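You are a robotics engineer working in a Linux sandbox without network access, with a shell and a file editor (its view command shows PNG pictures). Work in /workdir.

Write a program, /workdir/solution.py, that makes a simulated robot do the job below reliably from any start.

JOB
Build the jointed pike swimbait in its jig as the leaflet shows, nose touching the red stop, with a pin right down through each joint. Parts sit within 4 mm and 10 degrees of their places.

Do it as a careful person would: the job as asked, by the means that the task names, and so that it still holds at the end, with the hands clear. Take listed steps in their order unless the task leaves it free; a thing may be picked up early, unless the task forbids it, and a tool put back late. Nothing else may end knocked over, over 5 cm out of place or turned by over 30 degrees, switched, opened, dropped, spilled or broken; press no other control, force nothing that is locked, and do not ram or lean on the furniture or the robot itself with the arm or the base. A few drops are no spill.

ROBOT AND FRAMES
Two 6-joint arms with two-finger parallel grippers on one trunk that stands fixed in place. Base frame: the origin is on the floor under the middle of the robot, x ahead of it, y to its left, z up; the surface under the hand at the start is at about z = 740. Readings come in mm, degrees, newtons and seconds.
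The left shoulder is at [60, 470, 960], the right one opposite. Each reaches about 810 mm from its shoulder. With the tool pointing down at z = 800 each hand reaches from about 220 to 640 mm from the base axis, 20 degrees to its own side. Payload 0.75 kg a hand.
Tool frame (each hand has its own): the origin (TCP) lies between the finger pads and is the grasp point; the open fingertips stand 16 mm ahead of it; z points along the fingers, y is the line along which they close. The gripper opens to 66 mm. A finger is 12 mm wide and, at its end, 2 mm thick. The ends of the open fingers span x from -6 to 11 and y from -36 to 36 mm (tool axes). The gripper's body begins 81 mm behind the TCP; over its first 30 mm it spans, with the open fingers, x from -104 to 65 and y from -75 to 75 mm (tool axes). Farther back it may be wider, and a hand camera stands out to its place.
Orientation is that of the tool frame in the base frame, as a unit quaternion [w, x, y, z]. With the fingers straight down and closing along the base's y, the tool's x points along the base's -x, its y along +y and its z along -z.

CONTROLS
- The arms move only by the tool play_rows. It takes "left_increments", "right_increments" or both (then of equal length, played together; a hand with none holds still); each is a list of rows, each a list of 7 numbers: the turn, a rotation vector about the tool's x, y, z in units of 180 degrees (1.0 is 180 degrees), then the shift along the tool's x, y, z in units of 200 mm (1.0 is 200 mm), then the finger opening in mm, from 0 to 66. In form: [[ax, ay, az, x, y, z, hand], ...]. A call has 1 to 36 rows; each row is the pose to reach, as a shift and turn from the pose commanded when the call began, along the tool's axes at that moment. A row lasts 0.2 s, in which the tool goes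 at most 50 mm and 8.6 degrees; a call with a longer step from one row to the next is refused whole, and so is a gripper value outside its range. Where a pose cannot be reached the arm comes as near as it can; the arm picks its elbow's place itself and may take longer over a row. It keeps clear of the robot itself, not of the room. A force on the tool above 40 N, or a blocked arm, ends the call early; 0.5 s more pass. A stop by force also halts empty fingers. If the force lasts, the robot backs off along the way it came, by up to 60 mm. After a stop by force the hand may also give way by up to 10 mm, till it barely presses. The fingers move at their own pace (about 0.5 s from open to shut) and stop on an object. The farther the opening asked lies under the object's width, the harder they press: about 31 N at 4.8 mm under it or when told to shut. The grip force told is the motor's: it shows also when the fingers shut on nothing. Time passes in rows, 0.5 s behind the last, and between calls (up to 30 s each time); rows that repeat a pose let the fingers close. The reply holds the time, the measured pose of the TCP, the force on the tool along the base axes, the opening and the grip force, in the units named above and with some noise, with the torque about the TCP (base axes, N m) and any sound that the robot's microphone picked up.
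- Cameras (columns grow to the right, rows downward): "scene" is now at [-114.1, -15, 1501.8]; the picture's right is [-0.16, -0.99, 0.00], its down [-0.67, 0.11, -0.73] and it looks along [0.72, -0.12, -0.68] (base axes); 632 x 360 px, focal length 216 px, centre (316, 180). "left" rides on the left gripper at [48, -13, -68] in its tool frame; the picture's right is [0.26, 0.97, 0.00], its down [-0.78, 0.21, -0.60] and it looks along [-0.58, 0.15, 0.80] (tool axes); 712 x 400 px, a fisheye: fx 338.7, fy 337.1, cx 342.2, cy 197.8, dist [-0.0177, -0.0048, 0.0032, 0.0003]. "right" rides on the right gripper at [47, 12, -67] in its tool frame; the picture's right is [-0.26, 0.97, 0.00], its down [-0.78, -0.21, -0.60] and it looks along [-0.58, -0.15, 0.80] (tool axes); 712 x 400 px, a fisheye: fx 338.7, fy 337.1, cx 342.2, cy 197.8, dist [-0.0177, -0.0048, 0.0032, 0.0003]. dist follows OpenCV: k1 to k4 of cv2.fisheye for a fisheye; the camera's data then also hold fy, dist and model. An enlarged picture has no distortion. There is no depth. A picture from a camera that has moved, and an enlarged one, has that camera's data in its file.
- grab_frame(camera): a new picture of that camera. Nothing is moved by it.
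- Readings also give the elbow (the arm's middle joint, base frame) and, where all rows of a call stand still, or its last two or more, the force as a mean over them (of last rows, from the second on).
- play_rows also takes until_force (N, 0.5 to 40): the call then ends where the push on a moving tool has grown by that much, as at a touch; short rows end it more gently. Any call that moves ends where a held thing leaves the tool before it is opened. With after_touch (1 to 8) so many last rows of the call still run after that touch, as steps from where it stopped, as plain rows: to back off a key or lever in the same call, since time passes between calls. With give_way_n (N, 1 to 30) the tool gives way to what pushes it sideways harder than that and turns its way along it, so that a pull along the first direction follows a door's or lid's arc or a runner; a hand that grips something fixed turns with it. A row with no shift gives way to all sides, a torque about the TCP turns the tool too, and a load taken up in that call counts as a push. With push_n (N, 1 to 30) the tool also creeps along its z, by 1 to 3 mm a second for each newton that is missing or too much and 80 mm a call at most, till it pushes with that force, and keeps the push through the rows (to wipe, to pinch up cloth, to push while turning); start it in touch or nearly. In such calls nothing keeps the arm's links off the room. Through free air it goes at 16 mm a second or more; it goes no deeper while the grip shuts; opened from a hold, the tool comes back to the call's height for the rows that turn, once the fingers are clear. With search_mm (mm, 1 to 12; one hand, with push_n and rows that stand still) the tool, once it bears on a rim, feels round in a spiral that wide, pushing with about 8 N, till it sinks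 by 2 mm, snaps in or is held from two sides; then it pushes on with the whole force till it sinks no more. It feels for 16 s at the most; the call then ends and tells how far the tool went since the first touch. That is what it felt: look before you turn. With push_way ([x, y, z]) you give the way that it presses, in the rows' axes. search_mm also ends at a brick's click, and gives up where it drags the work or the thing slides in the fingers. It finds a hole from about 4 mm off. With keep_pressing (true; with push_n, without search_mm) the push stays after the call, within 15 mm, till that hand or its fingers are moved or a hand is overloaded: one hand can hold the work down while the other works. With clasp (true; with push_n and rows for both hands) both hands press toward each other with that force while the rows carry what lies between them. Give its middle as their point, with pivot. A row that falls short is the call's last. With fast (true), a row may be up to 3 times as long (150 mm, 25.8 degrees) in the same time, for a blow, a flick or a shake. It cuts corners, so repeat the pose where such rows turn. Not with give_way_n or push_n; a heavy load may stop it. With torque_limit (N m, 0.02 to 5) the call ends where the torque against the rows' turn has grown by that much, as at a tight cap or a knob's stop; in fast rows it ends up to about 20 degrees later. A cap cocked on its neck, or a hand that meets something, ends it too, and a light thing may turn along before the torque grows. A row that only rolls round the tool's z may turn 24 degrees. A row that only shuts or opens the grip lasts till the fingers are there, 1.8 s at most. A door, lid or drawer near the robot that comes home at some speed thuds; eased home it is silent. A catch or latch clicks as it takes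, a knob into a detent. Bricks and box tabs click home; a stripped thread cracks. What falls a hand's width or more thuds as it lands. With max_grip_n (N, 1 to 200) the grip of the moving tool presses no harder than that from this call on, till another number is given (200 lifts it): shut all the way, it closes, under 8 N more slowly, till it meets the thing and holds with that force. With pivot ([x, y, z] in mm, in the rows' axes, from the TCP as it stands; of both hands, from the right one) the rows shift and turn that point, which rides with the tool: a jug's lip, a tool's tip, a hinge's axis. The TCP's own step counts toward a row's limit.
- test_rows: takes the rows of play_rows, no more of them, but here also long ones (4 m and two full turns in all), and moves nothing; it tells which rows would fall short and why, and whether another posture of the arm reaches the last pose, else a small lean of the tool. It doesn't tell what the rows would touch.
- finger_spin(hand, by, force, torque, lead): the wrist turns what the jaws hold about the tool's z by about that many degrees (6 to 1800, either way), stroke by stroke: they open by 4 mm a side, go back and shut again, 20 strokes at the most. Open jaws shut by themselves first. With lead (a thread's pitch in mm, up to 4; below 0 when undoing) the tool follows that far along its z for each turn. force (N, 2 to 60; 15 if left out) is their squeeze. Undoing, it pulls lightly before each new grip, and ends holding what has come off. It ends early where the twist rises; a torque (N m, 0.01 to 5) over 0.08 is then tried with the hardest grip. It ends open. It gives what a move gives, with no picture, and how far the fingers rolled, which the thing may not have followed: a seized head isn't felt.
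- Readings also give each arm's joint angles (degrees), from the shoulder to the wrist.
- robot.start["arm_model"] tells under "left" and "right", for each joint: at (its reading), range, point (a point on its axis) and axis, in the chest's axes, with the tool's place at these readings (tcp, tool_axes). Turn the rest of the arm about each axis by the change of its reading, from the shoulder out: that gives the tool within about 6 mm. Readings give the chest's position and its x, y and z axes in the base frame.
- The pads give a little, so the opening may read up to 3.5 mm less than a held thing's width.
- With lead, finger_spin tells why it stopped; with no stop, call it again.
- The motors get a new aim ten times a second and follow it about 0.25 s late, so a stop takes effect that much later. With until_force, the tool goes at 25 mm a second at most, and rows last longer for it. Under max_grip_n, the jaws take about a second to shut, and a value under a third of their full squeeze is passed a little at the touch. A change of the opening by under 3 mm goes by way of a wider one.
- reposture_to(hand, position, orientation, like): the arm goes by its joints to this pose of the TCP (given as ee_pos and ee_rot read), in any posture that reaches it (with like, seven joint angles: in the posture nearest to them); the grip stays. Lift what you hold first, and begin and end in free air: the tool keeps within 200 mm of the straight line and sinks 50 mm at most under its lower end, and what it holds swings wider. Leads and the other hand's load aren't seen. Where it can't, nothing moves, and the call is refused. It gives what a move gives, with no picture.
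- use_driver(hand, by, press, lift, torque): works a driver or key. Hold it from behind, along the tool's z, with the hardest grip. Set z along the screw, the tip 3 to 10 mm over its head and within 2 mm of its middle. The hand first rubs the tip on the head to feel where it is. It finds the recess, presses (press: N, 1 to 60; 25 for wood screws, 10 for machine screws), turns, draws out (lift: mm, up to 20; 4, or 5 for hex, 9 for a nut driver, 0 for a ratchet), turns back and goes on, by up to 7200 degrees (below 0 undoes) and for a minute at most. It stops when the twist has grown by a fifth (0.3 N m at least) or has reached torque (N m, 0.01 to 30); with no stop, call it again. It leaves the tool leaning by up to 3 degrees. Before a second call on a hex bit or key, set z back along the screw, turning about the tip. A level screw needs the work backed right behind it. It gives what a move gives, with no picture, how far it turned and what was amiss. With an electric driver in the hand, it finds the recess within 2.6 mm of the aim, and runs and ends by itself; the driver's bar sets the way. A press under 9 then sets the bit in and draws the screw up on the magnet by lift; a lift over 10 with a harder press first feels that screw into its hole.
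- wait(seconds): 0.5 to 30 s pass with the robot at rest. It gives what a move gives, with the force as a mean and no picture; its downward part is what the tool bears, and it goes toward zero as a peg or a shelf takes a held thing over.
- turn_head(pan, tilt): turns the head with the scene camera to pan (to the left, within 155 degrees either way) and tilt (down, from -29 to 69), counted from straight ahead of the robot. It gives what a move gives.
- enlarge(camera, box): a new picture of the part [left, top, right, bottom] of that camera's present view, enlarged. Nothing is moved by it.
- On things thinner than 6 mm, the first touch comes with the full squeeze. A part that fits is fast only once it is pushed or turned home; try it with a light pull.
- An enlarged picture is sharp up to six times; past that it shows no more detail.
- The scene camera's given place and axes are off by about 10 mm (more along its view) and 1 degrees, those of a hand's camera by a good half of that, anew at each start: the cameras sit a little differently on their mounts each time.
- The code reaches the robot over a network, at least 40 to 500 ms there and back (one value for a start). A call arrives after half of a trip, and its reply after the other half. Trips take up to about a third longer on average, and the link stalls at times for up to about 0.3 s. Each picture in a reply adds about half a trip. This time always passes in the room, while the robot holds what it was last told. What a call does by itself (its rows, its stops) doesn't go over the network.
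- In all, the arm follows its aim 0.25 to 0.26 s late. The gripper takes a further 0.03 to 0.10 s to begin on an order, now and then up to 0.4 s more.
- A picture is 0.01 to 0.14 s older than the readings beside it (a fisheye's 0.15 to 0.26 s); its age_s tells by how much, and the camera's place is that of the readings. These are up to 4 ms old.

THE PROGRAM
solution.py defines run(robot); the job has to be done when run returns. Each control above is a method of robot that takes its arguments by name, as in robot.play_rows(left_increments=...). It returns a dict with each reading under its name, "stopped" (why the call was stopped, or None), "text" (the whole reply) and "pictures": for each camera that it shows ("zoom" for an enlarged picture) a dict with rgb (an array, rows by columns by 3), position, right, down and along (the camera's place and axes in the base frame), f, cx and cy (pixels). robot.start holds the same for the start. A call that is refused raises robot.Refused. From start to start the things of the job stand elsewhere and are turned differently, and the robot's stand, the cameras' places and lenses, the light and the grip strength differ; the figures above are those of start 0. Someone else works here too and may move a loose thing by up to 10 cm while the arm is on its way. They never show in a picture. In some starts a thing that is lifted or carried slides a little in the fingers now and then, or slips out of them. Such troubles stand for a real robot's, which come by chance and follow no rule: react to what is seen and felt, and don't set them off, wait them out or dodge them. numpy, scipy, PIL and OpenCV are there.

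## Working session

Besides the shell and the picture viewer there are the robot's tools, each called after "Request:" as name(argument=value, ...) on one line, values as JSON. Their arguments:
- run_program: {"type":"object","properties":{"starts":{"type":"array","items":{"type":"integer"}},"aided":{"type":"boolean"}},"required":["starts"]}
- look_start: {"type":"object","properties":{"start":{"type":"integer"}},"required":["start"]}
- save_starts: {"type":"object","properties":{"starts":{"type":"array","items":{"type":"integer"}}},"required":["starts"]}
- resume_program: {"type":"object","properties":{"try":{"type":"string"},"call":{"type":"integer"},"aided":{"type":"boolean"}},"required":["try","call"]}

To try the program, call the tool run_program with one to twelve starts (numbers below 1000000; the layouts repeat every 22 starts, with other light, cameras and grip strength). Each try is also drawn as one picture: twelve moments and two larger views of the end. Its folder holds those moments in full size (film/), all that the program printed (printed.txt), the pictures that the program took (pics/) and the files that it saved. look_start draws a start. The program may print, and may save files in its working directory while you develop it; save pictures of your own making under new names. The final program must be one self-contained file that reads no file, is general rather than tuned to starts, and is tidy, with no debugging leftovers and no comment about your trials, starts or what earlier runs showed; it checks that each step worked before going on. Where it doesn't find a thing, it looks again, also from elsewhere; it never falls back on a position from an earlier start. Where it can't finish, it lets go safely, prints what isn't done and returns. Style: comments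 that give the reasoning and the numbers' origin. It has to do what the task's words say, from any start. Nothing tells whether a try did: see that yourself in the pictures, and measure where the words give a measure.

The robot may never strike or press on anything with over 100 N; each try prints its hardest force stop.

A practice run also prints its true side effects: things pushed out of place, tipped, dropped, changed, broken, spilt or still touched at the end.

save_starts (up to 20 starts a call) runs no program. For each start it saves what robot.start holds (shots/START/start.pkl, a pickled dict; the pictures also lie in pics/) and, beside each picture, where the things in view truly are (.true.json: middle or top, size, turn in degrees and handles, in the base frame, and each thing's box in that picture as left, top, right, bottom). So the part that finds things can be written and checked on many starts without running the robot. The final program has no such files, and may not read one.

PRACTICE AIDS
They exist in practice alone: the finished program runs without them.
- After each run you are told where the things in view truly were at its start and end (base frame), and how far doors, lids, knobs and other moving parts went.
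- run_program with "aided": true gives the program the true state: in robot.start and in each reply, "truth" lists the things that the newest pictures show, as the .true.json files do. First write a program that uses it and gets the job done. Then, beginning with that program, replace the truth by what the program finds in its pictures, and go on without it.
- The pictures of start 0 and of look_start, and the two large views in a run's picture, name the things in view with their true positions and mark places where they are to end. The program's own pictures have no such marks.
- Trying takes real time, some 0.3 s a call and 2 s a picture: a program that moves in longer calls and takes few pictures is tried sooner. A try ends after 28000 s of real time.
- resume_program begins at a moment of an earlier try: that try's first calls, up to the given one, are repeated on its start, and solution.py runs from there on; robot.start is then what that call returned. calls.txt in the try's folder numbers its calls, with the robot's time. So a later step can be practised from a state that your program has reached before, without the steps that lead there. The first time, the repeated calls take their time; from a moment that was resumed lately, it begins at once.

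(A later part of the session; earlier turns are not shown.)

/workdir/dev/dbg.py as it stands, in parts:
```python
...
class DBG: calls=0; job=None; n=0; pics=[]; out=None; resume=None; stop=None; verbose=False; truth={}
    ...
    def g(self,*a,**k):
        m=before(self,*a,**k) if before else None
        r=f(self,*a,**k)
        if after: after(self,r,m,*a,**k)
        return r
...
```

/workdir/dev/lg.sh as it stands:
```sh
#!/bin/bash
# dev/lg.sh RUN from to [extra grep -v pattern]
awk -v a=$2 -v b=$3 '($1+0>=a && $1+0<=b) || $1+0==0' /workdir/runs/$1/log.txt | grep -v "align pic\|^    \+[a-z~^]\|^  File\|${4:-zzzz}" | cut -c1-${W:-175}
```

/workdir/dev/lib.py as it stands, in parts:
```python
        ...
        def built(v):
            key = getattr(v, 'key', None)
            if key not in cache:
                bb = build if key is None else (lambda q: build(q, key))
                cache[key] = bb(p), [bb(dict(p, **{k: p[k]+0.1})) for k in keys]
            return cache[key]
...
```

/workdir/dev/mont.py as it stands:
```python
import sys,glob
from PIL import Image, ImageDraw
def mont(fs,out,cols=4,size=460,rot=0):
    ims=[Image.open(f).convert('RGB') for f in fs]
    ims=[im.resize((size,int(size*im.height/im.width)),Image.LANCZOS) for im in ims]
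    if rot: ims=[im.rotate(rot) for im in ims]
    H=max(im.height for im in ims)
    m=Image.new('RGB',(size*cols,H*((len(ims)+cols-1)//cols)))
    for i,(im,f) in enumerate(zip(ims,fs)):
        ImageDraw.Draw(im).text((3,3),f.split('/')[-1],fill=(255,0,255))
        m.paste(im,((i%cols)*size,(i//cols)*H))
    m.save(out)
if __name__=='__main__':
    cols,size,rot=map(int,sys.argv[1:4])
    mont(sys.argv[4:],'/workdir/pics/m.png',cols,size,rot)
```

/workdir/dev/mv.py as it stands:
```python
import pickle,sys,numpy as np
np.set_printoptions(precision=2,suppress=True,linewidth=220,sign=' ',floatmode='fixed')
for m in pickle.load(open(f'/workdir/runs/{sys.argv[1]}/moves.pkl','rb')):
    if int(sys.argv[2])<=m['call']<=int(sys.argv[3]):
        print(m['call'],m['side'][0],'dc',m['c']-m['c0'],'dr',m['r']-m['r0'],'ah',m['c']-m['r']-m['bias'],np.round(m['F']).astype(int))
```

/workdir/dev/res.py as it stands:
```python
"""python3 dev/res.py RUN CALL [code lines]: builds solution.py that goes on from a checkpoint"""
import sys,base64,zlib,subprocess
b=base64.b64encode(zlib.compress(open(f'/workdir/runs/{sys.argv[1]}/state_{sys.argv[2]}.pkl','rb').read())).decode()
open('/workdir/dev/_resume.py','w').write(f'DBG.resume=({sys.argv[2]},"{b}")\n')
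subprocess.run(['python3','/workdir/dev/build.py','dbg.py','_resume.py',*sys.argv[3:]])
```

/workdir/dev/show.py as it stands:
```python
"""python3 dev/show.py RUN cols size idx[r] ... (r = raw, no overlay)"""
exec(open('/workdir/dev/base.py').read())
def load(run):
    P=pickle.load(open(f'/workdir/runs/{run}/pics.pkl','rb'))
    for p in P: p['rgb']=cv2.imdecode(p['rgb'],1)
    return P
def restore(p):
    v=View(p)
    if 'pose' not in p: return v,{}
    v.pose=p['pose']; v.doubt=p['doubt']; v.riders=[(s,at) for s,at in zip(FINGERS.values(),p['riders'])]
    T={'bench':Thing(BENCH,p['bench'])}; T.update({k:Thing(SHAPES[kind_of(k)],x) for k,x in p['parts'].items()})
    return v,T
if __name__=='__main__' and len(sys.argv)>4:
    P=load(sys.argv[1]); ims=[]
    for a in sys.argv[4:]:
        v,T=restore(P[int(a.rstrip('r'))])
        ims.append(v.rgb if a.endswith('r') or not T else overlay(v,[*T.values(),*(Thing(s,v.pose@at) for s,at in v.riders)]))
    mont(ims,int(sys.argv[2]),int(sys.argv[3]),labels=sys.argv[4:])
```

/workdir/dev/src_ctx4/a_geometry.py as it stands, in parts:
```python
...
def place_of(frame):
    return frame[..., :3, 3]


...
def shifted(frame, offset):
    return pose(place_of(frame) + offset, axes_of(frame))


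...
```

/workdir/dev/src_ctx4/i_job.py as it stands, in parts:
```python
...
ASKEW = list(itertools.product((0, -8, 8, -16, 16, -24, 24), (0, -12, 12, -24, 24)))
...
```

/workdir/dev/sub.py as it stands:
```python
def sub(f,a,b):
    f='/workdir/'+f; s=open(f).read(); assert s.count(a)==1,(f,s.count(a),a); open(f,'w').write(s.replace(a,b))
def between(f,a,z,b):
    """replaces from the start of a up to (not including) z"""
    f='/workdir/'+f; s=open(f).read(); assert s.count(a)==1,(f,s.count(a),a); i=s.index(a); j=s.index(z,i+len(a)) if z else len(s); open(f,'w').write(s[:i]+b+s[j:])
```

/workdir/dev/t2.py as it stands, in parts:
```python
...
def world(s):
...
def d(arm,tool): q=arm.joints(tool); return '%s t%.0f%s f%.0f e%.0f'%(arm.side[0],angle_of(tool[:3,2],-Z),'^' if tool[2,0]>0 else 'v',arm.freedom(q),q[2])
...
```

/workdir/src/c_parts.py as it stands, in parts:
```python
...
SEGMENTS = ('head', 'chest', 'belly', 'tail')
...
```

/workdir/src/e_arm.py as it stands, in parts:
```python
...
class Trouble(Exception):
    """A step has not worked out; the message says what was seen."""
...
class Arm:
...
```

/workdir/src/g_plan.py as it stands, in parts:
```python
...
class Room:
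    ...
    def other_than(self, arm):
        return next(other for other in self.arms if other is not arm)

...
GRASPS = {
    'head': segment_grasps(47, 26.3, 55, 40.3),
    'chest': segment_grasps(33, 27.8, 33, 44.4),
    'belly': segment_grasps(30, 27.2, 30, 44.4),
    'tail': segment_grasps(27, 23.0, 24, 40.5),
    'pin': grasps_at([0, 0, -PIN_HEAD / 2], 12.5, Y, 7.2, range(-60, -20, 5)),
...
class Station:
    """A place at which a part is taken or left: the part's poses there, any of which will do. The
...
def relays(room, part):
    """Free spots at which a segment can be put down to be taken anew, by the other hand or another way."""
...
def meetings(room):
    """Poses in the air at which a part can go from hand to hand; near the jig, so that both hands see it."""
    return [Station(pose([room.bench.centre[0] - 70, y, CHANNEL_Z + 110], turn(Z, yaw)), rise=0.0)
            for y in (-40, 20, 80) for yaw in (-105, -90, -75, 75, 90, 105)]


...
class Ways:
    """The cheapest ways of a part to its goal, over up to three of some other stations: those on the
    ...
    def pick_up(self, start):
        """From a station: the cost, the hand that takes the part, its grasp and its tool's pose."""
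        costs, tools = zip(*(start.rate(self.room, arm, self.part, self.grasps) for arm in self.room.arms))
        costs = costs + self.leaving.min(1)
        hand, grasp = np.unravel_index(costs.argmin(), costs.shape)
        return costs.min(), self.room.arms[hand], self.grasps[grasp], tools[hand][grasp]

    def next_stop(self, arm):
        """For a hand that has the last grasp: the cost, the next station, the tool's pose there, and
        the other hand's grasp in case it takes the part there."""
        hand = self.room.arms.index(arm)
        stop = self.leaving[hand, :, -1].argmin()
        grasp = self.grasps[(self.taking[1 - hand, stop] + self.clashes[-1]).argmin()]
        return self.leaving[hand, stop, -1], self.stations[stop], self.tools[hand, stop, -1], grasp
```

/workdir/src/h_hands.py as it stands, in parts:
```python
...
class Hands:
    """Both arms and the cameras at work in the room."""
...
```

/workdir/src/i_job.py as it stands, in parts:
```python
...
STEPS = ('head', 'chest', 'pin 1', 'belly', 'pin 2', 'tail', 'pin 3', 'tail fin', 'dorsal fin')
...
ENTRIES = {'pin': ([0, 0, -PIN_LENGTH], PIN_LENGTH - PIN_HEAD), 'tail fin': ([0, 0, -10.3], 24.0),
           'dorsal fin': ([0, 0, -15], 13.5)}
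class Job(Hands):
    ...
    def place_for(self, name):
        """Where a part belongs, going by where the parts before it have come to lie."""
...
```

```bash
cd /workdir && cat > /tmp/t.py <<'EOF'
exec(open('/workdir/dev/t2.py').read().split("if __name__")[0])
for s in (0,4,8):
    job=world(s); room=job.room
    for name in STEPS[:7]: room.parts[name].pose=job.place_for(name); job.built.append(name)
    for name in STEPS[7:]:
        kind=name; part=room.parts[name]; pl=shifted(job.place_for(name),2*Z); goal=Station(pl,sights=ENTRIES[kind][0]-np.outer([1,6,12],Z))
        for others in ([],meetings(room)):
            t0=time.time(); w=Ways(room,part,GRASPS[name],goal,others); c,arm,g,tool=w.pick_up(Station(part.pose,ASKEW))
            print(s,name,len(others),'%.1f'%c,d(arm,tool),g.point,'%.1fs'%(time.time()-t0),'goal best per arm',w.leaving[:,0].min(1),'pairs ok %.2f'%np.isfinite(w.clashes).mean())
            if others:
                arm.grasp=g; w=Ways(room,part,GRASPS[name]+[g],goal,others); c,st,tool,g2=w.next_stop(arm); o=room.other_than(arm)
                print('    next',c,st is goal,d(arm,tool), '' if st is goal else (d(o,st.poses[0]@g2.pose),g2.point,place_of(st.poses[0])))
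        part.pose=job.place_for(name)
EOF
python3 /tmp/t.py
```

```text
0 tail fin 0 23.9 l t36v f6 e44 [24.  0.  2.] 0.4s goal best per arm [15.17  3.59] pairs ok 1.00
0 tail fin 18 19.4 l t41v f7 e48 [24.  0.  2.] 1.6s goal best per arm [15.17  3.59] pairs ok 0.05
    next 10.97744314222421 False l t40v f29 e68 ('r t30^ f31 e67', array([45.,  0., 13.]), array([459.9,  20. , 877.6]))
0 dorsal fin 0 18.1 r t50v f2 e40 [ 4.  0. 10.] 0.1s goal best per arm [6.38 5.54] pairs ok 1.00
0 dorsal fin 18 18.1 r t50v f2 e40 [ 4.  0. 10.] 0.3s goal best per arm [6.38 5.54] pairs ok 0.00
    next 5.838841292271189 True r t50v f22 e74 
4 tail fin 0 13.1 l t35v f5 e41 [24.  0.  2.] 0.5s goal best per arm [6.63 4.59] pairs ok 1.00
4 tail fin 18 13.1 l t35v f5 e41 [24.  0.  2.] 2.0s goal best per arm [6.63 4.59] pairs ok 0.05
    next 6.631982175020402 True l t35v f16 e59 
4 dorsal fin 0 18.5 l t47v f8 e50 [ 4.  0. 10.] 0.1s goal best per arm [5.02 7.24] pairs ok 1.00
4 dorsal fin 18 18.5 l t47v f8 e50 [ 4.  0. 10.] 0.3s goal best per arm [5.02 7.24] pairs ok 0.00
    next 5.231923075553116 True l t45v f25 e76 
8 tail fin 0 18.8 r t47^ f3 e42 [45.  0. 13.] 0.3s goal best per arm [ inf 2.92] pairs ok 1.00
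8 tail fin 18 18.8 r t47^ f3 e42 [45.  0. 13.] 1.7s goal best per arm [ inf 2.92] pairs ok 0.05
    next 3.8011053066148377 True r t45^ f29 e90 
8 dorsal fin 0 12.4 r t41v f8 e49 [ 4.  0. 10.] 0.1s goal best per arm [9.16 4.47] pairs ok 1.00
8 dorsal fin 18 12.4 r t41v f8 e49 [ 4.  0. 10.] 0.3s goal best per arm [9.16 4.47] pairs ok 0.00
    next 4.651316960207352 True r t40v f27 e78 
```

```bash
cd /workdir && cat > /tmp/e3.py <<'EOF'
exec(open('/workdir/dev/sub.py').read())
between('src/h_hands.py','        # A relay alone costs 20','        raise Trouble(f\'no hand can bring','''        for detours in (False, True):
            others = meetings(self.room) if kind == 'tail fin' else relays(self.room, part) if detours and kind in SEGMENTS else []
            ways = Ways(self.room, part, grasps, goal, others)
            cost, *move = ways.next_stop(arm) if arm else ways.pick_up(start)
            if cost < (np.inf if detours else 25):  # a relay alone costs 20
                return move
''')
EOF
python3 /tmp/e3.py
python3 dev/res.py 022_start0 301
```

```text
1939 lines
```

Request:
resume_program(try="022_start0", call=301, aided=true)

```text
start 0: the program ran to its end; ended at 719 s after 126 calls; force stops 0; side effects: pk rump is still touched; picture: runs/023_start0/film.png
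truly, at the start (base frame, mm): pike head middle [379.0, 300.0, 761.0], turned -109.0 degrees; pike chest segment middle [467.0, 223.0, 773.0], turned -5.0 degrees; pike belly segment middle [389.0, 1.0, 762.0], turned -178.0 degrees; pike tail segment middle [585.0, 369.0, 772.0], turned 75.0 degrees; hinge pin middle [559.0, -139.0, 772.0], turned -90.0 degrees; hinge pin middle [559.0, -209.0, 772.0], turned -90.0 degrees; tail fin middle [600.0, 72.0, 774.0], turned -90.0 degrees; dorsal fin middle [600.0, -22.0, 779.0], turned -90.0 degrees; swimbait jig middle [485.0, 47.0, 771.0], turned -90.0 degrees; swimbait board middle [530.0, 50.0, 756.0], turned -90.0 degrees; black lead middle [521.0, -415.0, 742.0]
truly, at the end (base frame, mm): pike head middle [485.0, 137.0, 786.0], turned -98.0 degrees; pike chest segment middle [480.0, 81.0, 787.0], turned -92.0 degrees; pike belly segment middle [479.0, 34.0, 787.0], turned -91.0 degrees; pike tail segment middle [477.0, -11.0, 786.0], turned -83.0 degrees; hinge pin middle [484.0, 107.0, 788.0], turned -36.0 degrees; hinge pin middle [482.0, 57.0, 788.0], turned -25.0 degrees; hinge pin middle [434.0, 14.0, 754.0], turned 0.0 degrees; tail fin middle [458.0, -61.0, 779.0], turned -58.0 degrees; dorsal fin middle [390.0, -35.0, 742.0], turned 29.0 degrees; swimbait jig middle [475.0, 48.0, 771.0], turned -92.0 degrees; swimbait board middle [524.0, 50.0, 756.0], turned -90.0 degrees; swimbait leaflet middle [762.0, 103.0, 873.0], turned -90.0 degrees; yellow lead middle [520.0, 515.0, 742.0]; black lead middle [521.0, 600.0, 742.0]; black lead middle [521.0, -415.0, 742.0]; black plug middle [646.0, -395.0, 747.0], turned -90.0 degrees
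^^^^^^^^^^^^^^^^^^^^
  File "solution.py", line 892, in play_joints
    self.play(self.chain(np.clip(angles, self.LOWEST - 6, self.HIGHEST - 0.3))[2], **options)
    ~~~~~~~~~^^^^^^^^^^^^^^^^^^^^^^^^^^^^^^^^^^^^^^^^^^^^^^^^^^^^^^^^^^^^^^^^^^^^^^^^^^^^^^^^
  File "solution.py", line 1872, in g
    r=f(self,*a,**k)
  File "solution.py", line 889, in play
    raise Trouble(f"the {self.side} arm was stopped ({reply['stopped'] or 'out of reach'})")
<run_path>.Trouble: the right arm was stopped (stopped in row 1 (right hand): the held thing left the tool; the commanded pose is now the measured one)
```

```bash
cd /workdir && W=190 dev/lg.sh 023_start0 301 500 "zzz" | head -120
```

```text
 301  508.0 === CHECKPOINT tail fin real 0 cpu 0
 301  508.0 take tail fin left at [24.  0.  2.] tilt 41 camera down
 303  516.9 travel l [ 95.9 113.   71.5] r[ -3.6 139.7   9.8] miss [ 2.8 -0.7  0.8] q [-28.  60.  42. -36.  57.  78.] F[-9.3  4.4  1.4] w66.2 g0
 304  516.9 track tail fin pics [0] 0.84 [ 76.1 114.9   4.1] r[ 0.5 -0.7  0.3] moved [ 0.5  0.9 -0.1 -0.7 -0.5  0.3]
 305  519.0    glide l miss [0.  0.6 0.2] F[ 1.1 -1.1  2. ] w20.0 g0 
 305  519.0 settle l True 1 miss [0.  0.6 0.2] F[ 1.1 -1.1  2. ] w20.0 g0
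 306  519.0 track tail fin pics [1] 0.81 [ 74.5 114.5   4.5] r[ 0.9 -0.3  0.7] moved [-0.3  1.7  0.2  0.4 -0.4  0.4]
 307  521.0    glide l miss [-0.  -0.3  0.3] F[-2.   0.7  2.3] w20.0 g0 
 307  521.0 settle l True 1 miss [-0.  -0.3  0.3] F[-2.   0.7  2.3] w20.0 g0
 308  522.0    glide l miss [ 0.7 -0.6  1. ] F[-8.   3.1  1.8] w20.0 g0 
 308  522.0 settle l True 1 miss [ 0.7 -0.6  1. ] F[-8.   3.1  1.8] w20.0 g0
 309  523.3 fingers l F[-0.6  1.2  1.8] w3.4 g30
 310  525.1    glide l miss [ -2.1  -3.6 -17.3] F[14.2 -7.3 -7.7] w2.9 g31  held [ 72.3 110.3   9.8] r[5.1 1.  4.7]
 311  526.7    glide l miss [0.9 1.1 8.9] F[ 0.5 -0.6 -3.1] w2.9 g31  held [ 75.4 115.2  73.2] r[ 6.7 -0.9  4.7]
 313  534.8 travel l [165.4 -25.1 123.5] r[  0.  139.9   0. ] miss [ 0.4 -0.2 -1. ] q [-40.  42.  68. -38.  52.  73.] F[ 5.9 -4.1 -2.2] w2.5 g31
 314  534.8 take tail fin right at [45.  0. 13.] tilt 30 camera up
 315  539.2 travel r [227.6 -23.4 177.9] r[  -0.2 -150.1   -0.2] miss [ 0.3 -0.3 -0.2] q [ 40.  33.  68.  24.  59. 119.] F[-4.8 -3.8  0.2] w65.8 g0
 316  539.2 track tail fin pics [3] 0.72 [150.1 -22.3 108.7] r[-0.4  0.7  0.2] moved [ 0.9 -2.6 -0.5  0.8  0.5  0.4]
 317  541.8    glide r miss [ 0.   0.4 -1.2] F[0.3 0.9 1.5] w19.7 g0 
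 317  541.8 settle r True 1 miss [ 0.   0.4 -1.2] F[0.3 0.9 1.5] w19.7 g0
 318  541.8 track tail fin pics [4] 0.76 [150.2 -22.5 109.2] r[-0.3  1.2  0.3] moved [-0.2 -0.1  0.3  0.5 -0.1  0.1]
 319  544.2    glide r miss [0.2 1.1 1.5] F[-2.4 -2.8  0.5] w19.7 g0 
 319  544.2 settle r True 1 miss [0.2 1.1 1.5] F[-2.4 -2.8  0.5] w19.7 g0
 320  545.1    glide r miss [-0.4 -0.6 -0.6] F[-3.4 -3.7 -0.6] w19.7 g0 
 320  545.1 settle r True 1 miss [-0.4 -0.6 -0.6] F[-3.4 -3.7 -0.6] w19.7 g0
 321  546.5 fingers r F[-4.2 -4.7  0.1] w2.8 g31
 323  548.7 fingers l F[-1.1  1.4 -0.2] w20.1 g0
 324  550.5    glide l miss [ 1.4 -0.2  0.8] F[ 5.8 -5.1 -1.4] w20.1 g0 
 325  553.6 travel r [258.4   3.   96.3] r[   0.1 -149.8    1.1] miss [-1.4 -2.3 -2.2] q [ 35.  39.  75.  30.  51. 106.] F[3.6 3.  1.1] w2.8 g31
 331  560.9 grip tail fin pics [7, 8] 0.83 moved (tool axes) [ 0.1 -0.4  1.4  2.4 -0.5  3.1]
 331  560.9 SIGHT tail fin [7, 8] tip [-1.1 -3.3 26.7] axis [0.5 4.9] host [161.1   0.2  -0.1] r[-1.7 -0.2  1.5] ['0.82', '0.84']
 336  573.5 sink r True 2 miss [-0.3  1.   0.2] F[-0.2 -0.1  2.8] w2.8 g31
 339  578.8 sink r True 2 miss [-0.9 -0.1 -0.1] F[0.4 0.6 0.8] w2.8 g31
 341  582.7 sink r True 1 miss [-0.8  1.   1.2] F[ 0.7 -0.8  2.4] w2.8 g31
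 343  586.6 sink r True 1 miss [-0.1 -0.3 -0.2] F[-1.6 -0.7  1.5] w2.8 g31
 343  586.6 land r True 12 miss [-0.1 -0.3 -0.2] F[-1.6 -0.7  1.5] w2.8 g31
 345  586.6 grip tail fin pics [9, 10] 0.75 moved (tool axes) [-0.6 -0.   0.1  0.   0.3 -0.1]
 345  586.6 SIGHT tail fin [9, 10] tip [-0.1 -0.7  2.6] axis [0.1 1.9] host [161.1   0.1  -0.1] r[-1.  -0.4  2.3] ['0.65', '0.84']
 348  592.2 sink r True 3 miss [-0.1 -0.4  0.5] F[0.1 0.  1.1] w2.8 g31
 351  596.3 sink r True 3 miss [2.3 0.9 1.1] F[-2.8 -4.1  7.5] w3.0 g31
 353  598.4 fingers r F[1.9 1.2 0. ] w19.9 g0
 354  600.1    glide r miss [ 0.5 -1.4 -2.8] F[-0.7  0.5 -2.9] w19.9 g0 
 355  600.1 track tail fin pics [11] 0.53 [206.9   2.7  22.8] r[ 3.6 -1.1  1.8] moved [ 0.   1.1  1.2 -0.5 -4.6 -0.5]
 355  600.1 === CHECKPOINT dorsal fin real 95 cpu 10
 355  600.1 TRUTH head [38  8 17] y-7 t65; chest seg [94  5 18] y0 t64; belly seg [142   6  18] y2 t63; tail segm [186   7  16] y6 t64; hinge pin [70  8 19] y59 t65; hinge pin [120   7  19] 
 355  600.1 take dorsal fin right at [ 4.  0. 10.] tilt 50 camera up
 356  603.1 travel r [212.2 113.5  77.7] r[  -4.2 -129.7   -9.1] miss [-1.9 -0.6  2. ] q [30. 61. 46. 49. 47. 95.] F[-7.2 -3.6  0.9] w65.7 g0
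 357  603.1 track dorsal fin pics [12] 0.86 [197.1 115.6   7.1] r[0.4 0.2 0.3] moved [ 0.6  0.4  0.1  0.2 -0.4  0.3]
 358  605.2    glide r miss [-0.1  0.6  0.7] F[-7.2 -3.4  1.4] w20.0 g0 
 358  605.2 settle r True 1 miss [-0.1  0.6  0.7] F[-7.2 -3.4  1.4] w20.0 g0
 359  605.2 track dorsal fin pics [13] 0.83 [196.9 115.4   7.1] r[ 0.3 -0.1  0.4] moved [-0.1  0.2  0.1 -0.3  0.1  0.1]
 360  607.2    glide r miss [ 0.3  1.3 -0.3] F[-6.7 -4.3  1.9] w20.0 g0 
 360  607.2 settle r True 1 miss [ 0.3  1.3 -0.3] F[-6.7 -4.3  1.9] w20.0 g0
 362  609.2    glide r miss [ 2.  -2.5 -4.8] F[4.8 0.2 7.5] w20.0 g0 
 368  615.1 settle r False 8 miss [-0.8  1.7  3.5] F[-4.5 -3.   2.5] w20.0 g0
 369  616.5 fingers r F[-5.4 -4.4  4. ] w3.1 g31
 370  618.2    glide r miss [  3.   -4.  -19.9] F[ 7.5  7.5 -9.9] w2.9 g31  held [200.2 111.4   9.2] r[ 3.9 -1.6 -5.9]
 371  619.8    glide r miss [0.9 1.5 6.2] F[ 7.7  5.5 -2.3] w2.8 g31  held [197.7 117.3  73.4] r[ 5.8  0.3 -5.8]
 374  630.4 travel r [201.5   2.7 113.1] r[   4.4 -130.1    2. ] miss [ 0.5 -1.2 -0.3] q [35. 43. 72. 56. 49. 86.] F[ 3.7  3.2 -2.1] w2.8 g31
 380  639.7 grip dorsal fin pics [16, 17] 0.79 moved (tool axes) [0.4 0.1 0.1 0.8 1.1 2.5]
 380  639.7 SIGHT dorsal fin [16, 17] tip [-1.7  0.8 43. ] axis [0.5 3.4] host [161.1  -2.3  -0.1] r[-2.6 -0.8  4.4] ['0.85', '0.79']
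 383  648.9 sink r True 1 miss [-0.3 -1.  -0.2] F[-3.2 -1.8  1.9] w2.8 g31
 386  654.2 sink r True 2 miss [-0.1  0.6 -0.4] F[0.7 0.2 1.8] w2.8 g32
 386  654.2 land r True 6 miss [-0.1  0.6 -0.4] F[0.7 0.2 1.8] w2.8 g32
 388  654.2 grip dorsal fin pics [18, 19] 0.70 moved (tool axes) [ 0.2  0.1  1.3  0.1 -2.9 -0.6]
 388  654.2 SIGHT dorsal fin [18, 19] tip [-0.5  1.   1.3] axis [-3.6  1.8] host [160.7  -2.9  -0. ] r[-3.4 -0.8  4.8] ['0.63', '0.81']
 391  661.7 sink r True 2 miss [-0.2  2.5  0.9] F[0.2 1.  1.7] w2.8 g31
 393  665.6 sink r True 1 miss [-0.8  0.6  1.1] F[-1.8 -1.7  2.6] w2.8 g31
 395  669.5 sink r True 1 miss [ 1.3 -0.3 -0.6] F[-5.2 -2.1  1.7] w2.8 g31
 398  674.9 sink r True 2 miss [-1.1  0.6 -0.4] F[0.8 0.4 0.8] w2.8 g31
 400  678.9 sink r True 1 miss [-0.1  0.1 -0.7] F[-2.9 -1.9  1.6] w2.8 g31
 400  678.9 land r True 12 miss [-0.1  0.1 -0.7] F[-2.9 -1.9  1.6] w2.8 g31
 402  678.9 grip dorsal fin pics [20, 21] 0.72 moved (tool axes) [-0.1 -0.1  0.3 -0.   0.6  0.2]
 402  678.9 SIGHT dorsal fin [20, 21] tip [0.1 0.5 2.4] axis [-0.5  3.4] host [160.5  -3.2   0. ] r[-3.8 -0.9  5. ] ['0.67', '0.80']
 405  685.2 sink r True 3 miss [ 0.4  0.6 -0. ] F[0.1 1.1 1.5] w2.8 g31
 409  690.6 sink r False 4 miss [-1.7  0.1  3. ] F[-3.8 -4.9 10.5] w2.8 g31
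 411  692.9 fingers r F[-2.9 -1.6 -0.3] w20.0 g0
 412  694.7    glide r miss [ 0.7 -0.2 -3.7] F[-0.1  0.2 -2.3] w20.0 g0 
 413  694.7 track dorsal fin pics [22] 0.18 [187.2   2.1  42.4] r[-3.1  2.3  3.2] moved [-0.1  0.5  0.5  3.1 -0.6 -1.9]
 415  704.1 take tail right at [27.  0. 22.] tilt 30 camera up
 416  706.2 travel r [193.9   1.1  85.7] r[   6.  -150.7    8.2] miss [-0.2  2.9  1.9] q [ 40.  53.  49.  27.  65. 114.] F[-5.8 -5.3  0.1] w65.9 g0
 417  706.2 track tail pics [23] 0.33 [159.1  -7.5   0.2] r[-5.7 -1.3  6.4] moved [-2.   1.1  0.2 -0.4  1.   0.5]
 418  708.5    glide r miss [-0.3 -1.3  0.4] F[ 0.  -0.5  1.1] w39.0 g0 
 418  708.5 settle r True 1 miss [-0.3 -1.3  0.4] F[ 0.  -0.5  1.1] w39.0 g0
 419  708.5 track tail pics [24] 0.31 [161.8  -7.5   0.1] r[-4.9 -0.4  8. ] moved [-1.6 -1.8 -0.4  0.6  0.3  2.1]
 420  710.8    glide r miss [1.1 3.5 2. ] F[-2.6 -4.5  1.9] w38.9 g1 
 427  718.5 REPLY play_rows stopped in row 1 (right hand): the held thing left the tool; the commanded pose is now the measured one ["right joints allow a turn about the tool's z of: [60.0, 
 427  718.5 Traceback (most recent call last):
<run_path>.Trouble: the right arm was stopped (stopped in row 1 (right hand): the held thing left the tool; the commanded pose is now the measured one)

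 427  718.5 === CHECKPOINT end
 427  718.5 TRUTH head [40 10 17] y-6 t65; chest seg [96  5 18] y0 t66; belly seg [142   4  18] y1 t63; tail segm [188   2  17] y9 t63; hinge pin [70  9 19] y56 t65; hinge pin [120   7  19] 
 427  718.5 real 210 s, 25 pictures
```

View /workdir/runs/023_start0/film.png

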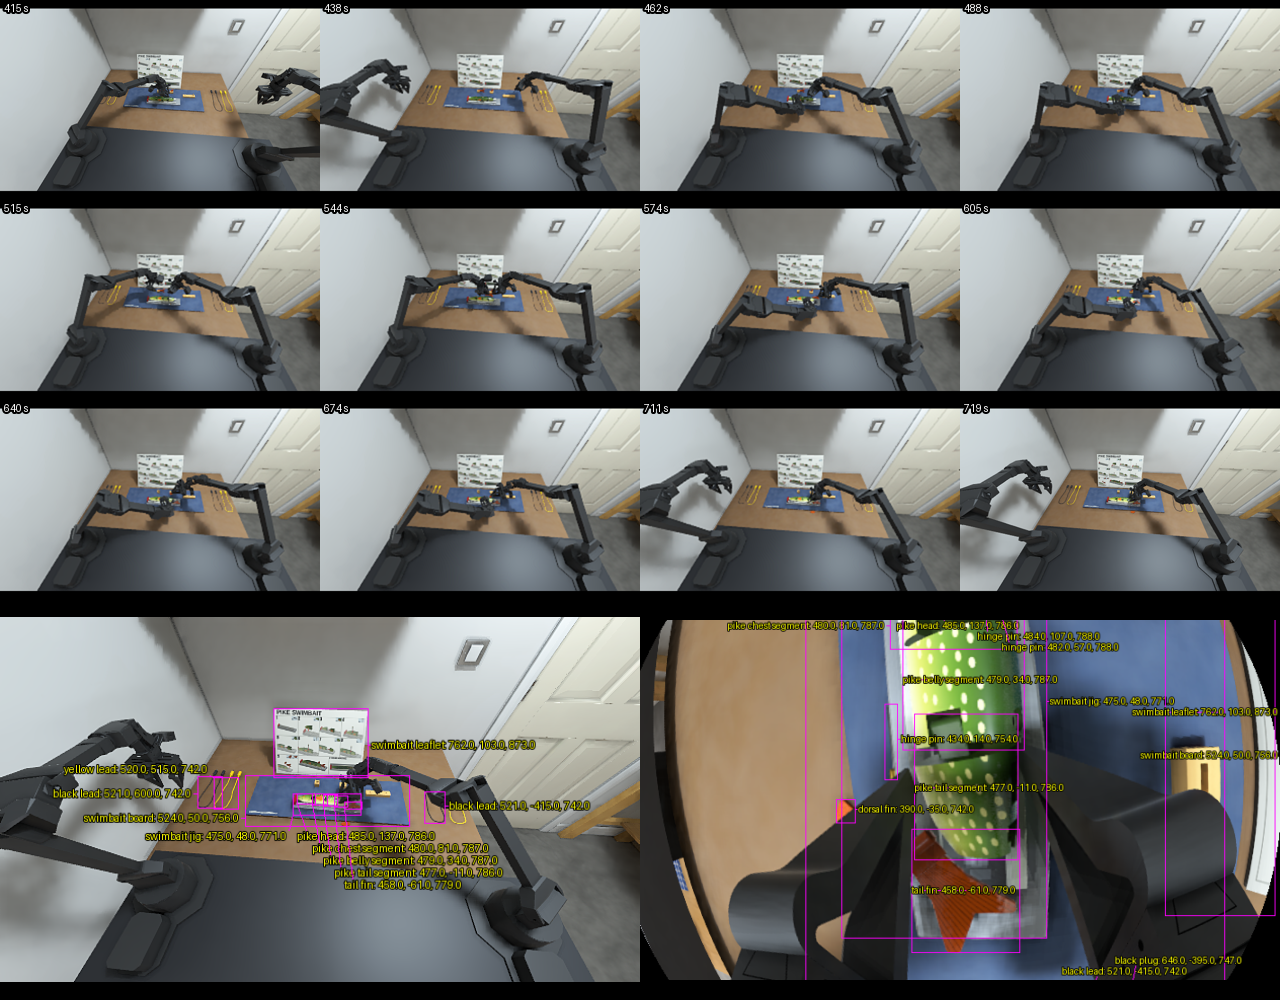

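```bash
cd /workdir && python3 dev/show.py 023_start0 4 400 0r 2r 3r 5r 6r 7 8 9 10 11 14r 16; grep TRUTH runs/023_start0/log.txt | cut -c1-400
```

```text
 355  600.1 TRUTH head [38  8 17] y-7 t65; chest seg [94  5 18] y0 t64; belly seg [142   6  18] y2 t63; tail segm [186   7  16] y6 t64; hinge pin [70  8 19] y59 t65; hinge pin [120   7  19] y66 t64; tail fin [236 -15  11] y19 t76;
 427  718.5 TRUTH head [40 10 17] y-6 t65; chest seg [96  5 18] y0 t66; belly seg [142   4  18] y1 t63; tail segm [188   2  17] y9 t63; hinge pin [70  9 19] y56 t65; hinge pin [120   7  19] y67 t65; tail fin [238 -17  10] y34 t81;
```

View /workdir/pics/m.png

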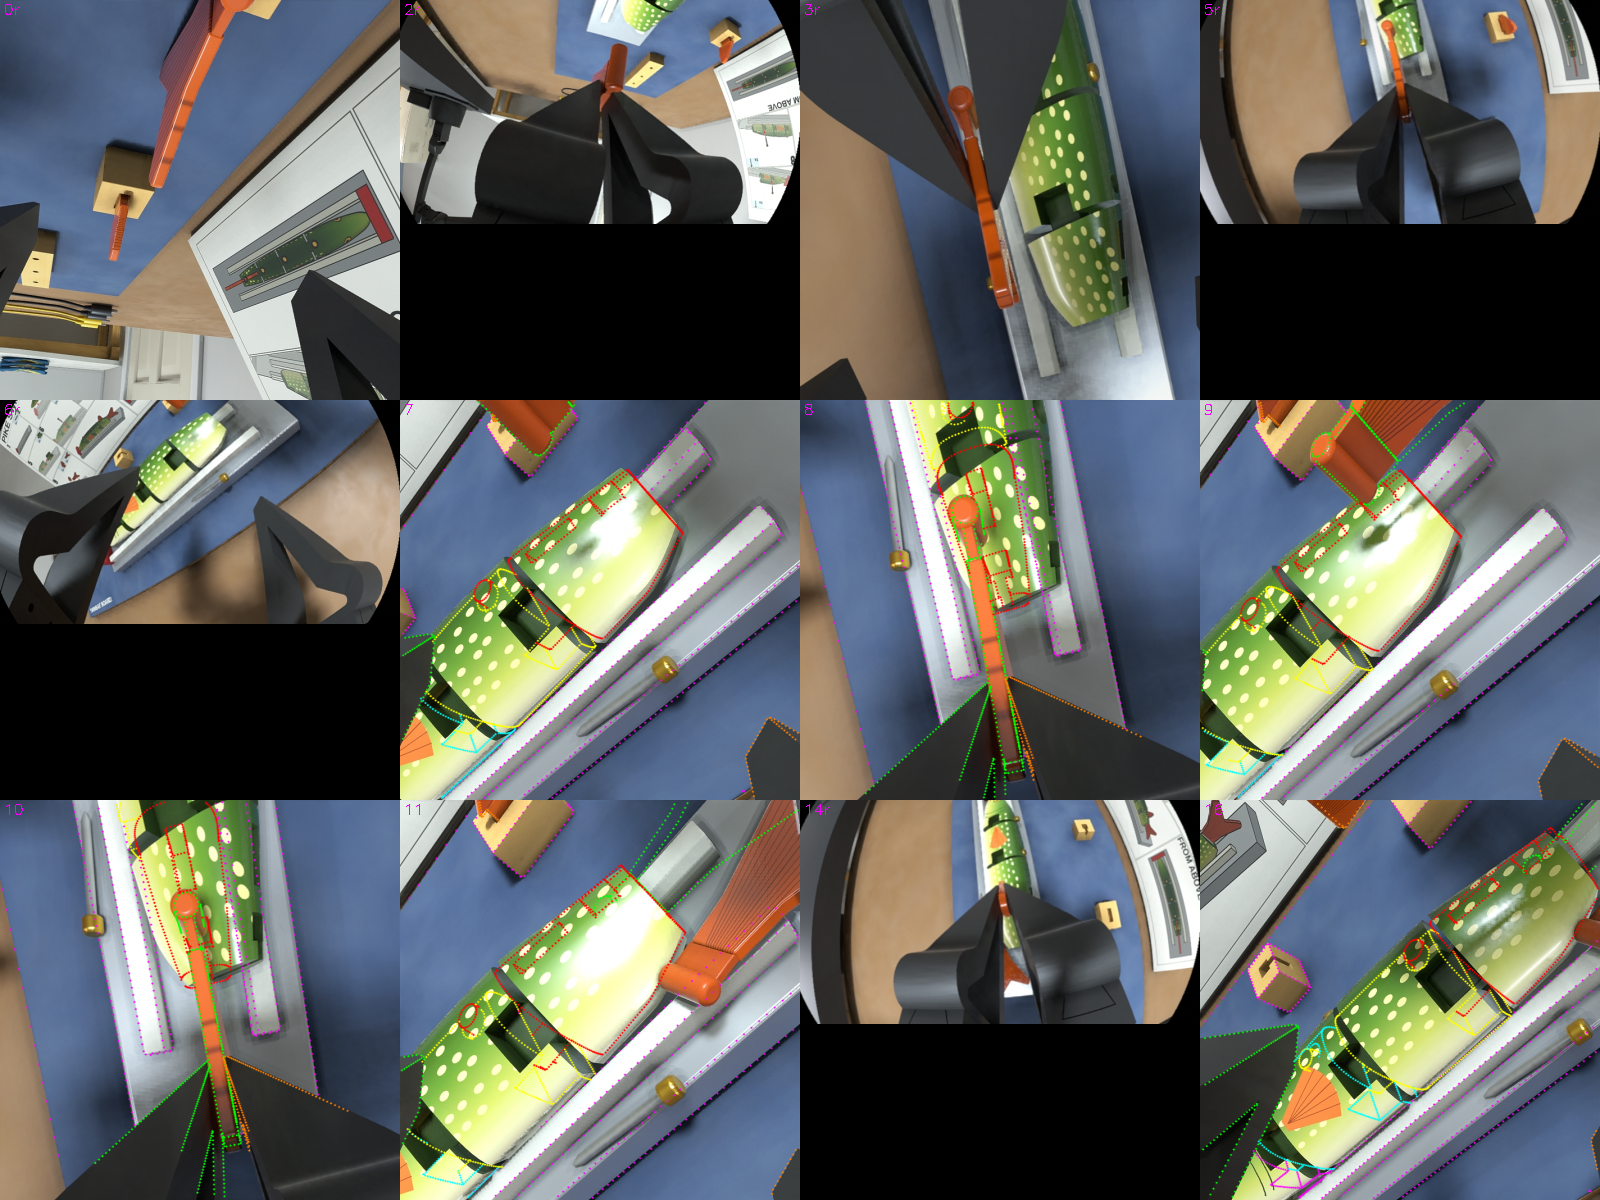

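```bash
cd /workdir && ls runs/023_start0/film; python3 - <<'EOF'
import cv2,glob,numpy as np
fs=sorted(glob.glob('/workdir/runs/023_start0/film/*.png'))
ims=[]
for f in fs[3:6]:
    im=cv2.imread(f); h,w=im.shape[:2]; print(f,im.shape)
    c=im[int(h*.3):int(h*.7),int(w*.33):int(w*.67)]; ims.append(cv2.resize(c,(800,int(800*c.shape[0]/c.shape[1])),interpolation=cv2.INTER_CUBIC))
cv2.imwrite('/workdir/pics/m.png',np.vstack([np.hstack(ims[:2]),np.hstack([ims[2],ims[2]*0])]))
EOF
sed -n 300,313p runs/023_start0/calls.txt | cut -c1-200; python3 dev/mv.py 023_start0 302 313
```

```text
00_415s.png
01_438s.png
02_462s.png
03_488s.png
04_515s.png
05_544s.png
06_574s.png
07_605s.png
08_640s.png
09_674s.png
10_711s.png
11_719s.png
/workdir/runs/023_start0/film/03_488s.png (400, 640, 3)
/workdir/runs/023_start0/film/04_515s.png (400, 640, 3)
/workdir/runs/023_start0/film/05_544s.png (400, 640, 3)
300 507.7 s play_rows
301 508.0 s enlarge
302 514.9 s play_rows
303 516.9 s play_rows
304 517.1 s enlarge
305 519.0 s play_rows
306 519.2 s enlarge
307 521.0 s play_rows
308 522.0 s play_rows
309 523.3 s play_rows
310 525.1 s play_rows
311 526.7 s play_rows
312 532.6 s play_rows
313 534.8 s play_rows
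303 l dc [  34.82   25.92  -59.80 -130.05   18.57  -41.13] dr [  34.43   26.19  -60.00 -129.51   19.03  -41.46] ah [ 0.36  0.12  0.30 -0.32 -0.61  0.55] [-9  4  1]
305 l dc [ 0.28  2.16  1.85 -1.32 -2.46  2.98] dr [ 0.23  2.08  1.03 -1.13 -2.50  2.14] ah [ 0.33  0.86  0.36 -0.36  0.17  0.58] [ 1 -1  2]
307 l dc [ 0.08  1.88  0.50 -1.13 -1.62  2.22] dr [ 0.04  1.50  1.25 -1.34 -2.19  2.35] ah [ 0.37  1.24 -0.39 -0.15  0.74  0.44] [-2  1  2]
308 l dc [ 0.04  1.04 -1.79 -0.07  0.41  0.31] dr [ 0.04  1.33 -1.73  0.13  1.07  0.11] ah [ 0.37  0.95 -0.45 -0.36  0.09  0.64] [-8  3  2]
309 l dc [ 0.00  0.00  0.00  0.00  0.00  0.00] dr [ 0.13 -0.08  0.25 -0.52 -0.45  0.51] ah [ 0.24  1.03 -0.69  0.16  0.54  0.14] [-1  1  2]
310 l dc [-0.01 -3.89  1.18  1.38  1.56 -2.20] dr [-0.12 -0.71 -0.17  1.87  1.77 -2.14] ah [ 0.36 -2.16  0.66 -0.33  0.33  0.08] [14 -7 -8]
311 l dc [ 0.13 -4.55 -1.28  1.01  3.03 -2.72] dr [ 0.21 -5.58 -0.47  0.59  3.21 -2.42] ah [ 0.29 -1.13 -0.15  0.09  0.14 -0.21] [ 0 -1 -3]
312 r dc [ -57.93  -58.72   61.66  -10.76   22.04 -164.73] dr [ -58.33  -59.21   62.08   -9.35   21.39 -165.42] ah [ 0.31  0.58 -1.57 -1.27  1.30  0.86] [ 4  0  0]
313 l dc [-13.31 -16.26  25.06  -2.24  -5.53  -5.28] dr [-12.70 -17.20  26.00  -2.12  -6.44  -4.85] ah [-0.37 -0.12 -0.74 -0.13  0.95 -0.41] [ 6 -4 -2]
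```

View /workdir/pics/m.png

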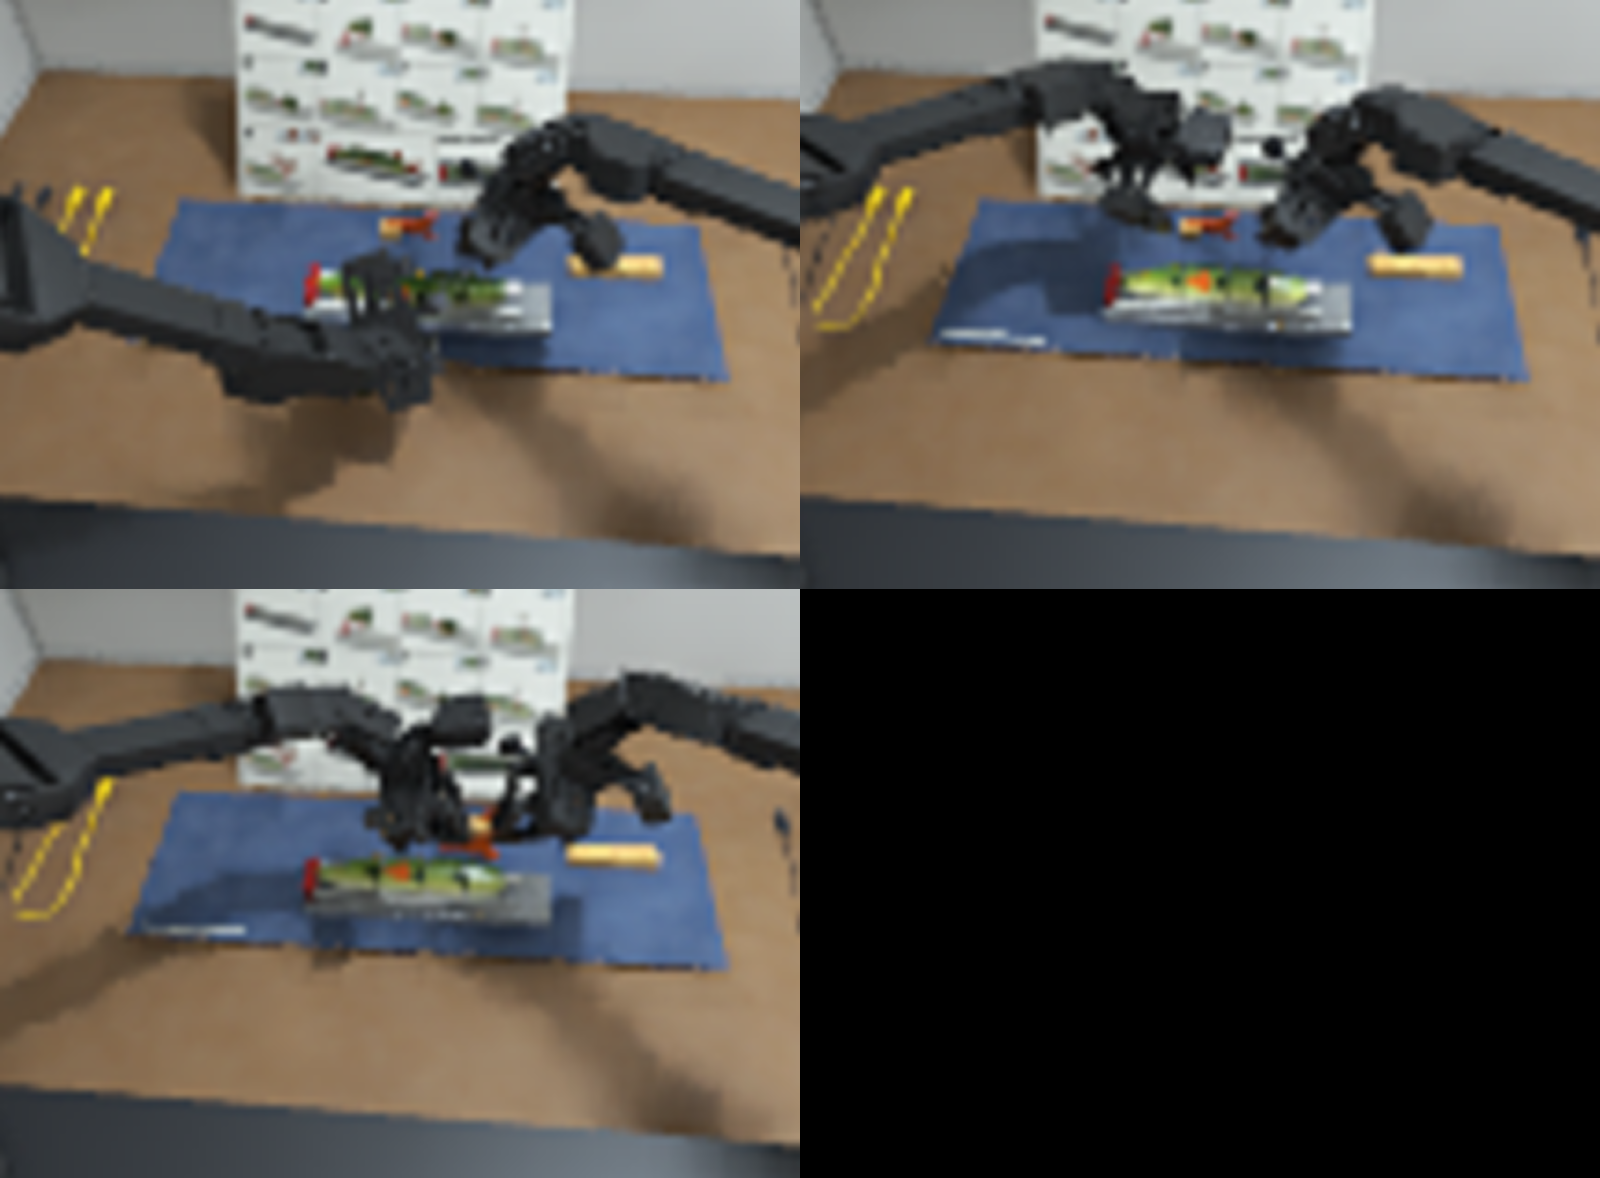

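```bash
cd /workdir && ls runs/023_start0/pics | head -8; ls runs/022_start0/pics | head -40 | tr '\n' ' '; diff <(sed -n 240,301p runs/023_start0/calls.txt) <(sed -n 240,301p runs/022_start0/calls.txt) | head -20; python3 dev/mont.py 2 600 0 $(ls runs/023_start0/pics/*.png | head -1) runs/022_start0/pics/301_zoom.png
```

```text
348_zoom.json
348_zoom.png
352_zoom.json
352_zoom.png
354_zoom.json
354_zoom.png
362_left.json
362_left.png
289_left.json 289_left.png 291_right.json 291_right.png 292_zoom.json 292_zoom.png 306_right.json 306_right.png 310_left.json 310_left.png 311_zoom.json 311_zoom.png 312_zoom.json 312_zoom.png 318_zoom.json 318_zoom.png 319_zoom.json 319_zoom.png 328_zoom.json 328_zoom.png 329_zoom.json 329_zoom.png 334_zoom.json 334_zoom.png 335_zoom.json 335_zoom.png 339_zoom.json 339_zoom.png 340_zoom.json 340_zoom.png 346_zoom.json 346_zoom.png 351_left.json 351_left.png 352_zoom.json 352_zoom.png 369_left.json 369_left.png 374_right.json 374_right.png Traceback (most recent call last):
  File "/workdir/dev/mont.py", line 15, in <module>
    mont(sys.argv[4:],'/workdir/pics/m.png',cols,size,rot)
    ~~~~^^^^^^^^^^^^^^^^^^^^^^^^^^^^^^^^^^^^^^^^^^^^^^^^^^
  File "/workdir/dev/mont.py", line 4, in mont
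    ims=[Image.open(f).convert('RGB') for f in fs]
         ~~~~~~~~~~^^^
    fp = builtins.open(filename, "rb")
FileNotFoundError: [Errno 2] No such file or directory: 'runs/022_start0/pics/301_zoom.png'
```

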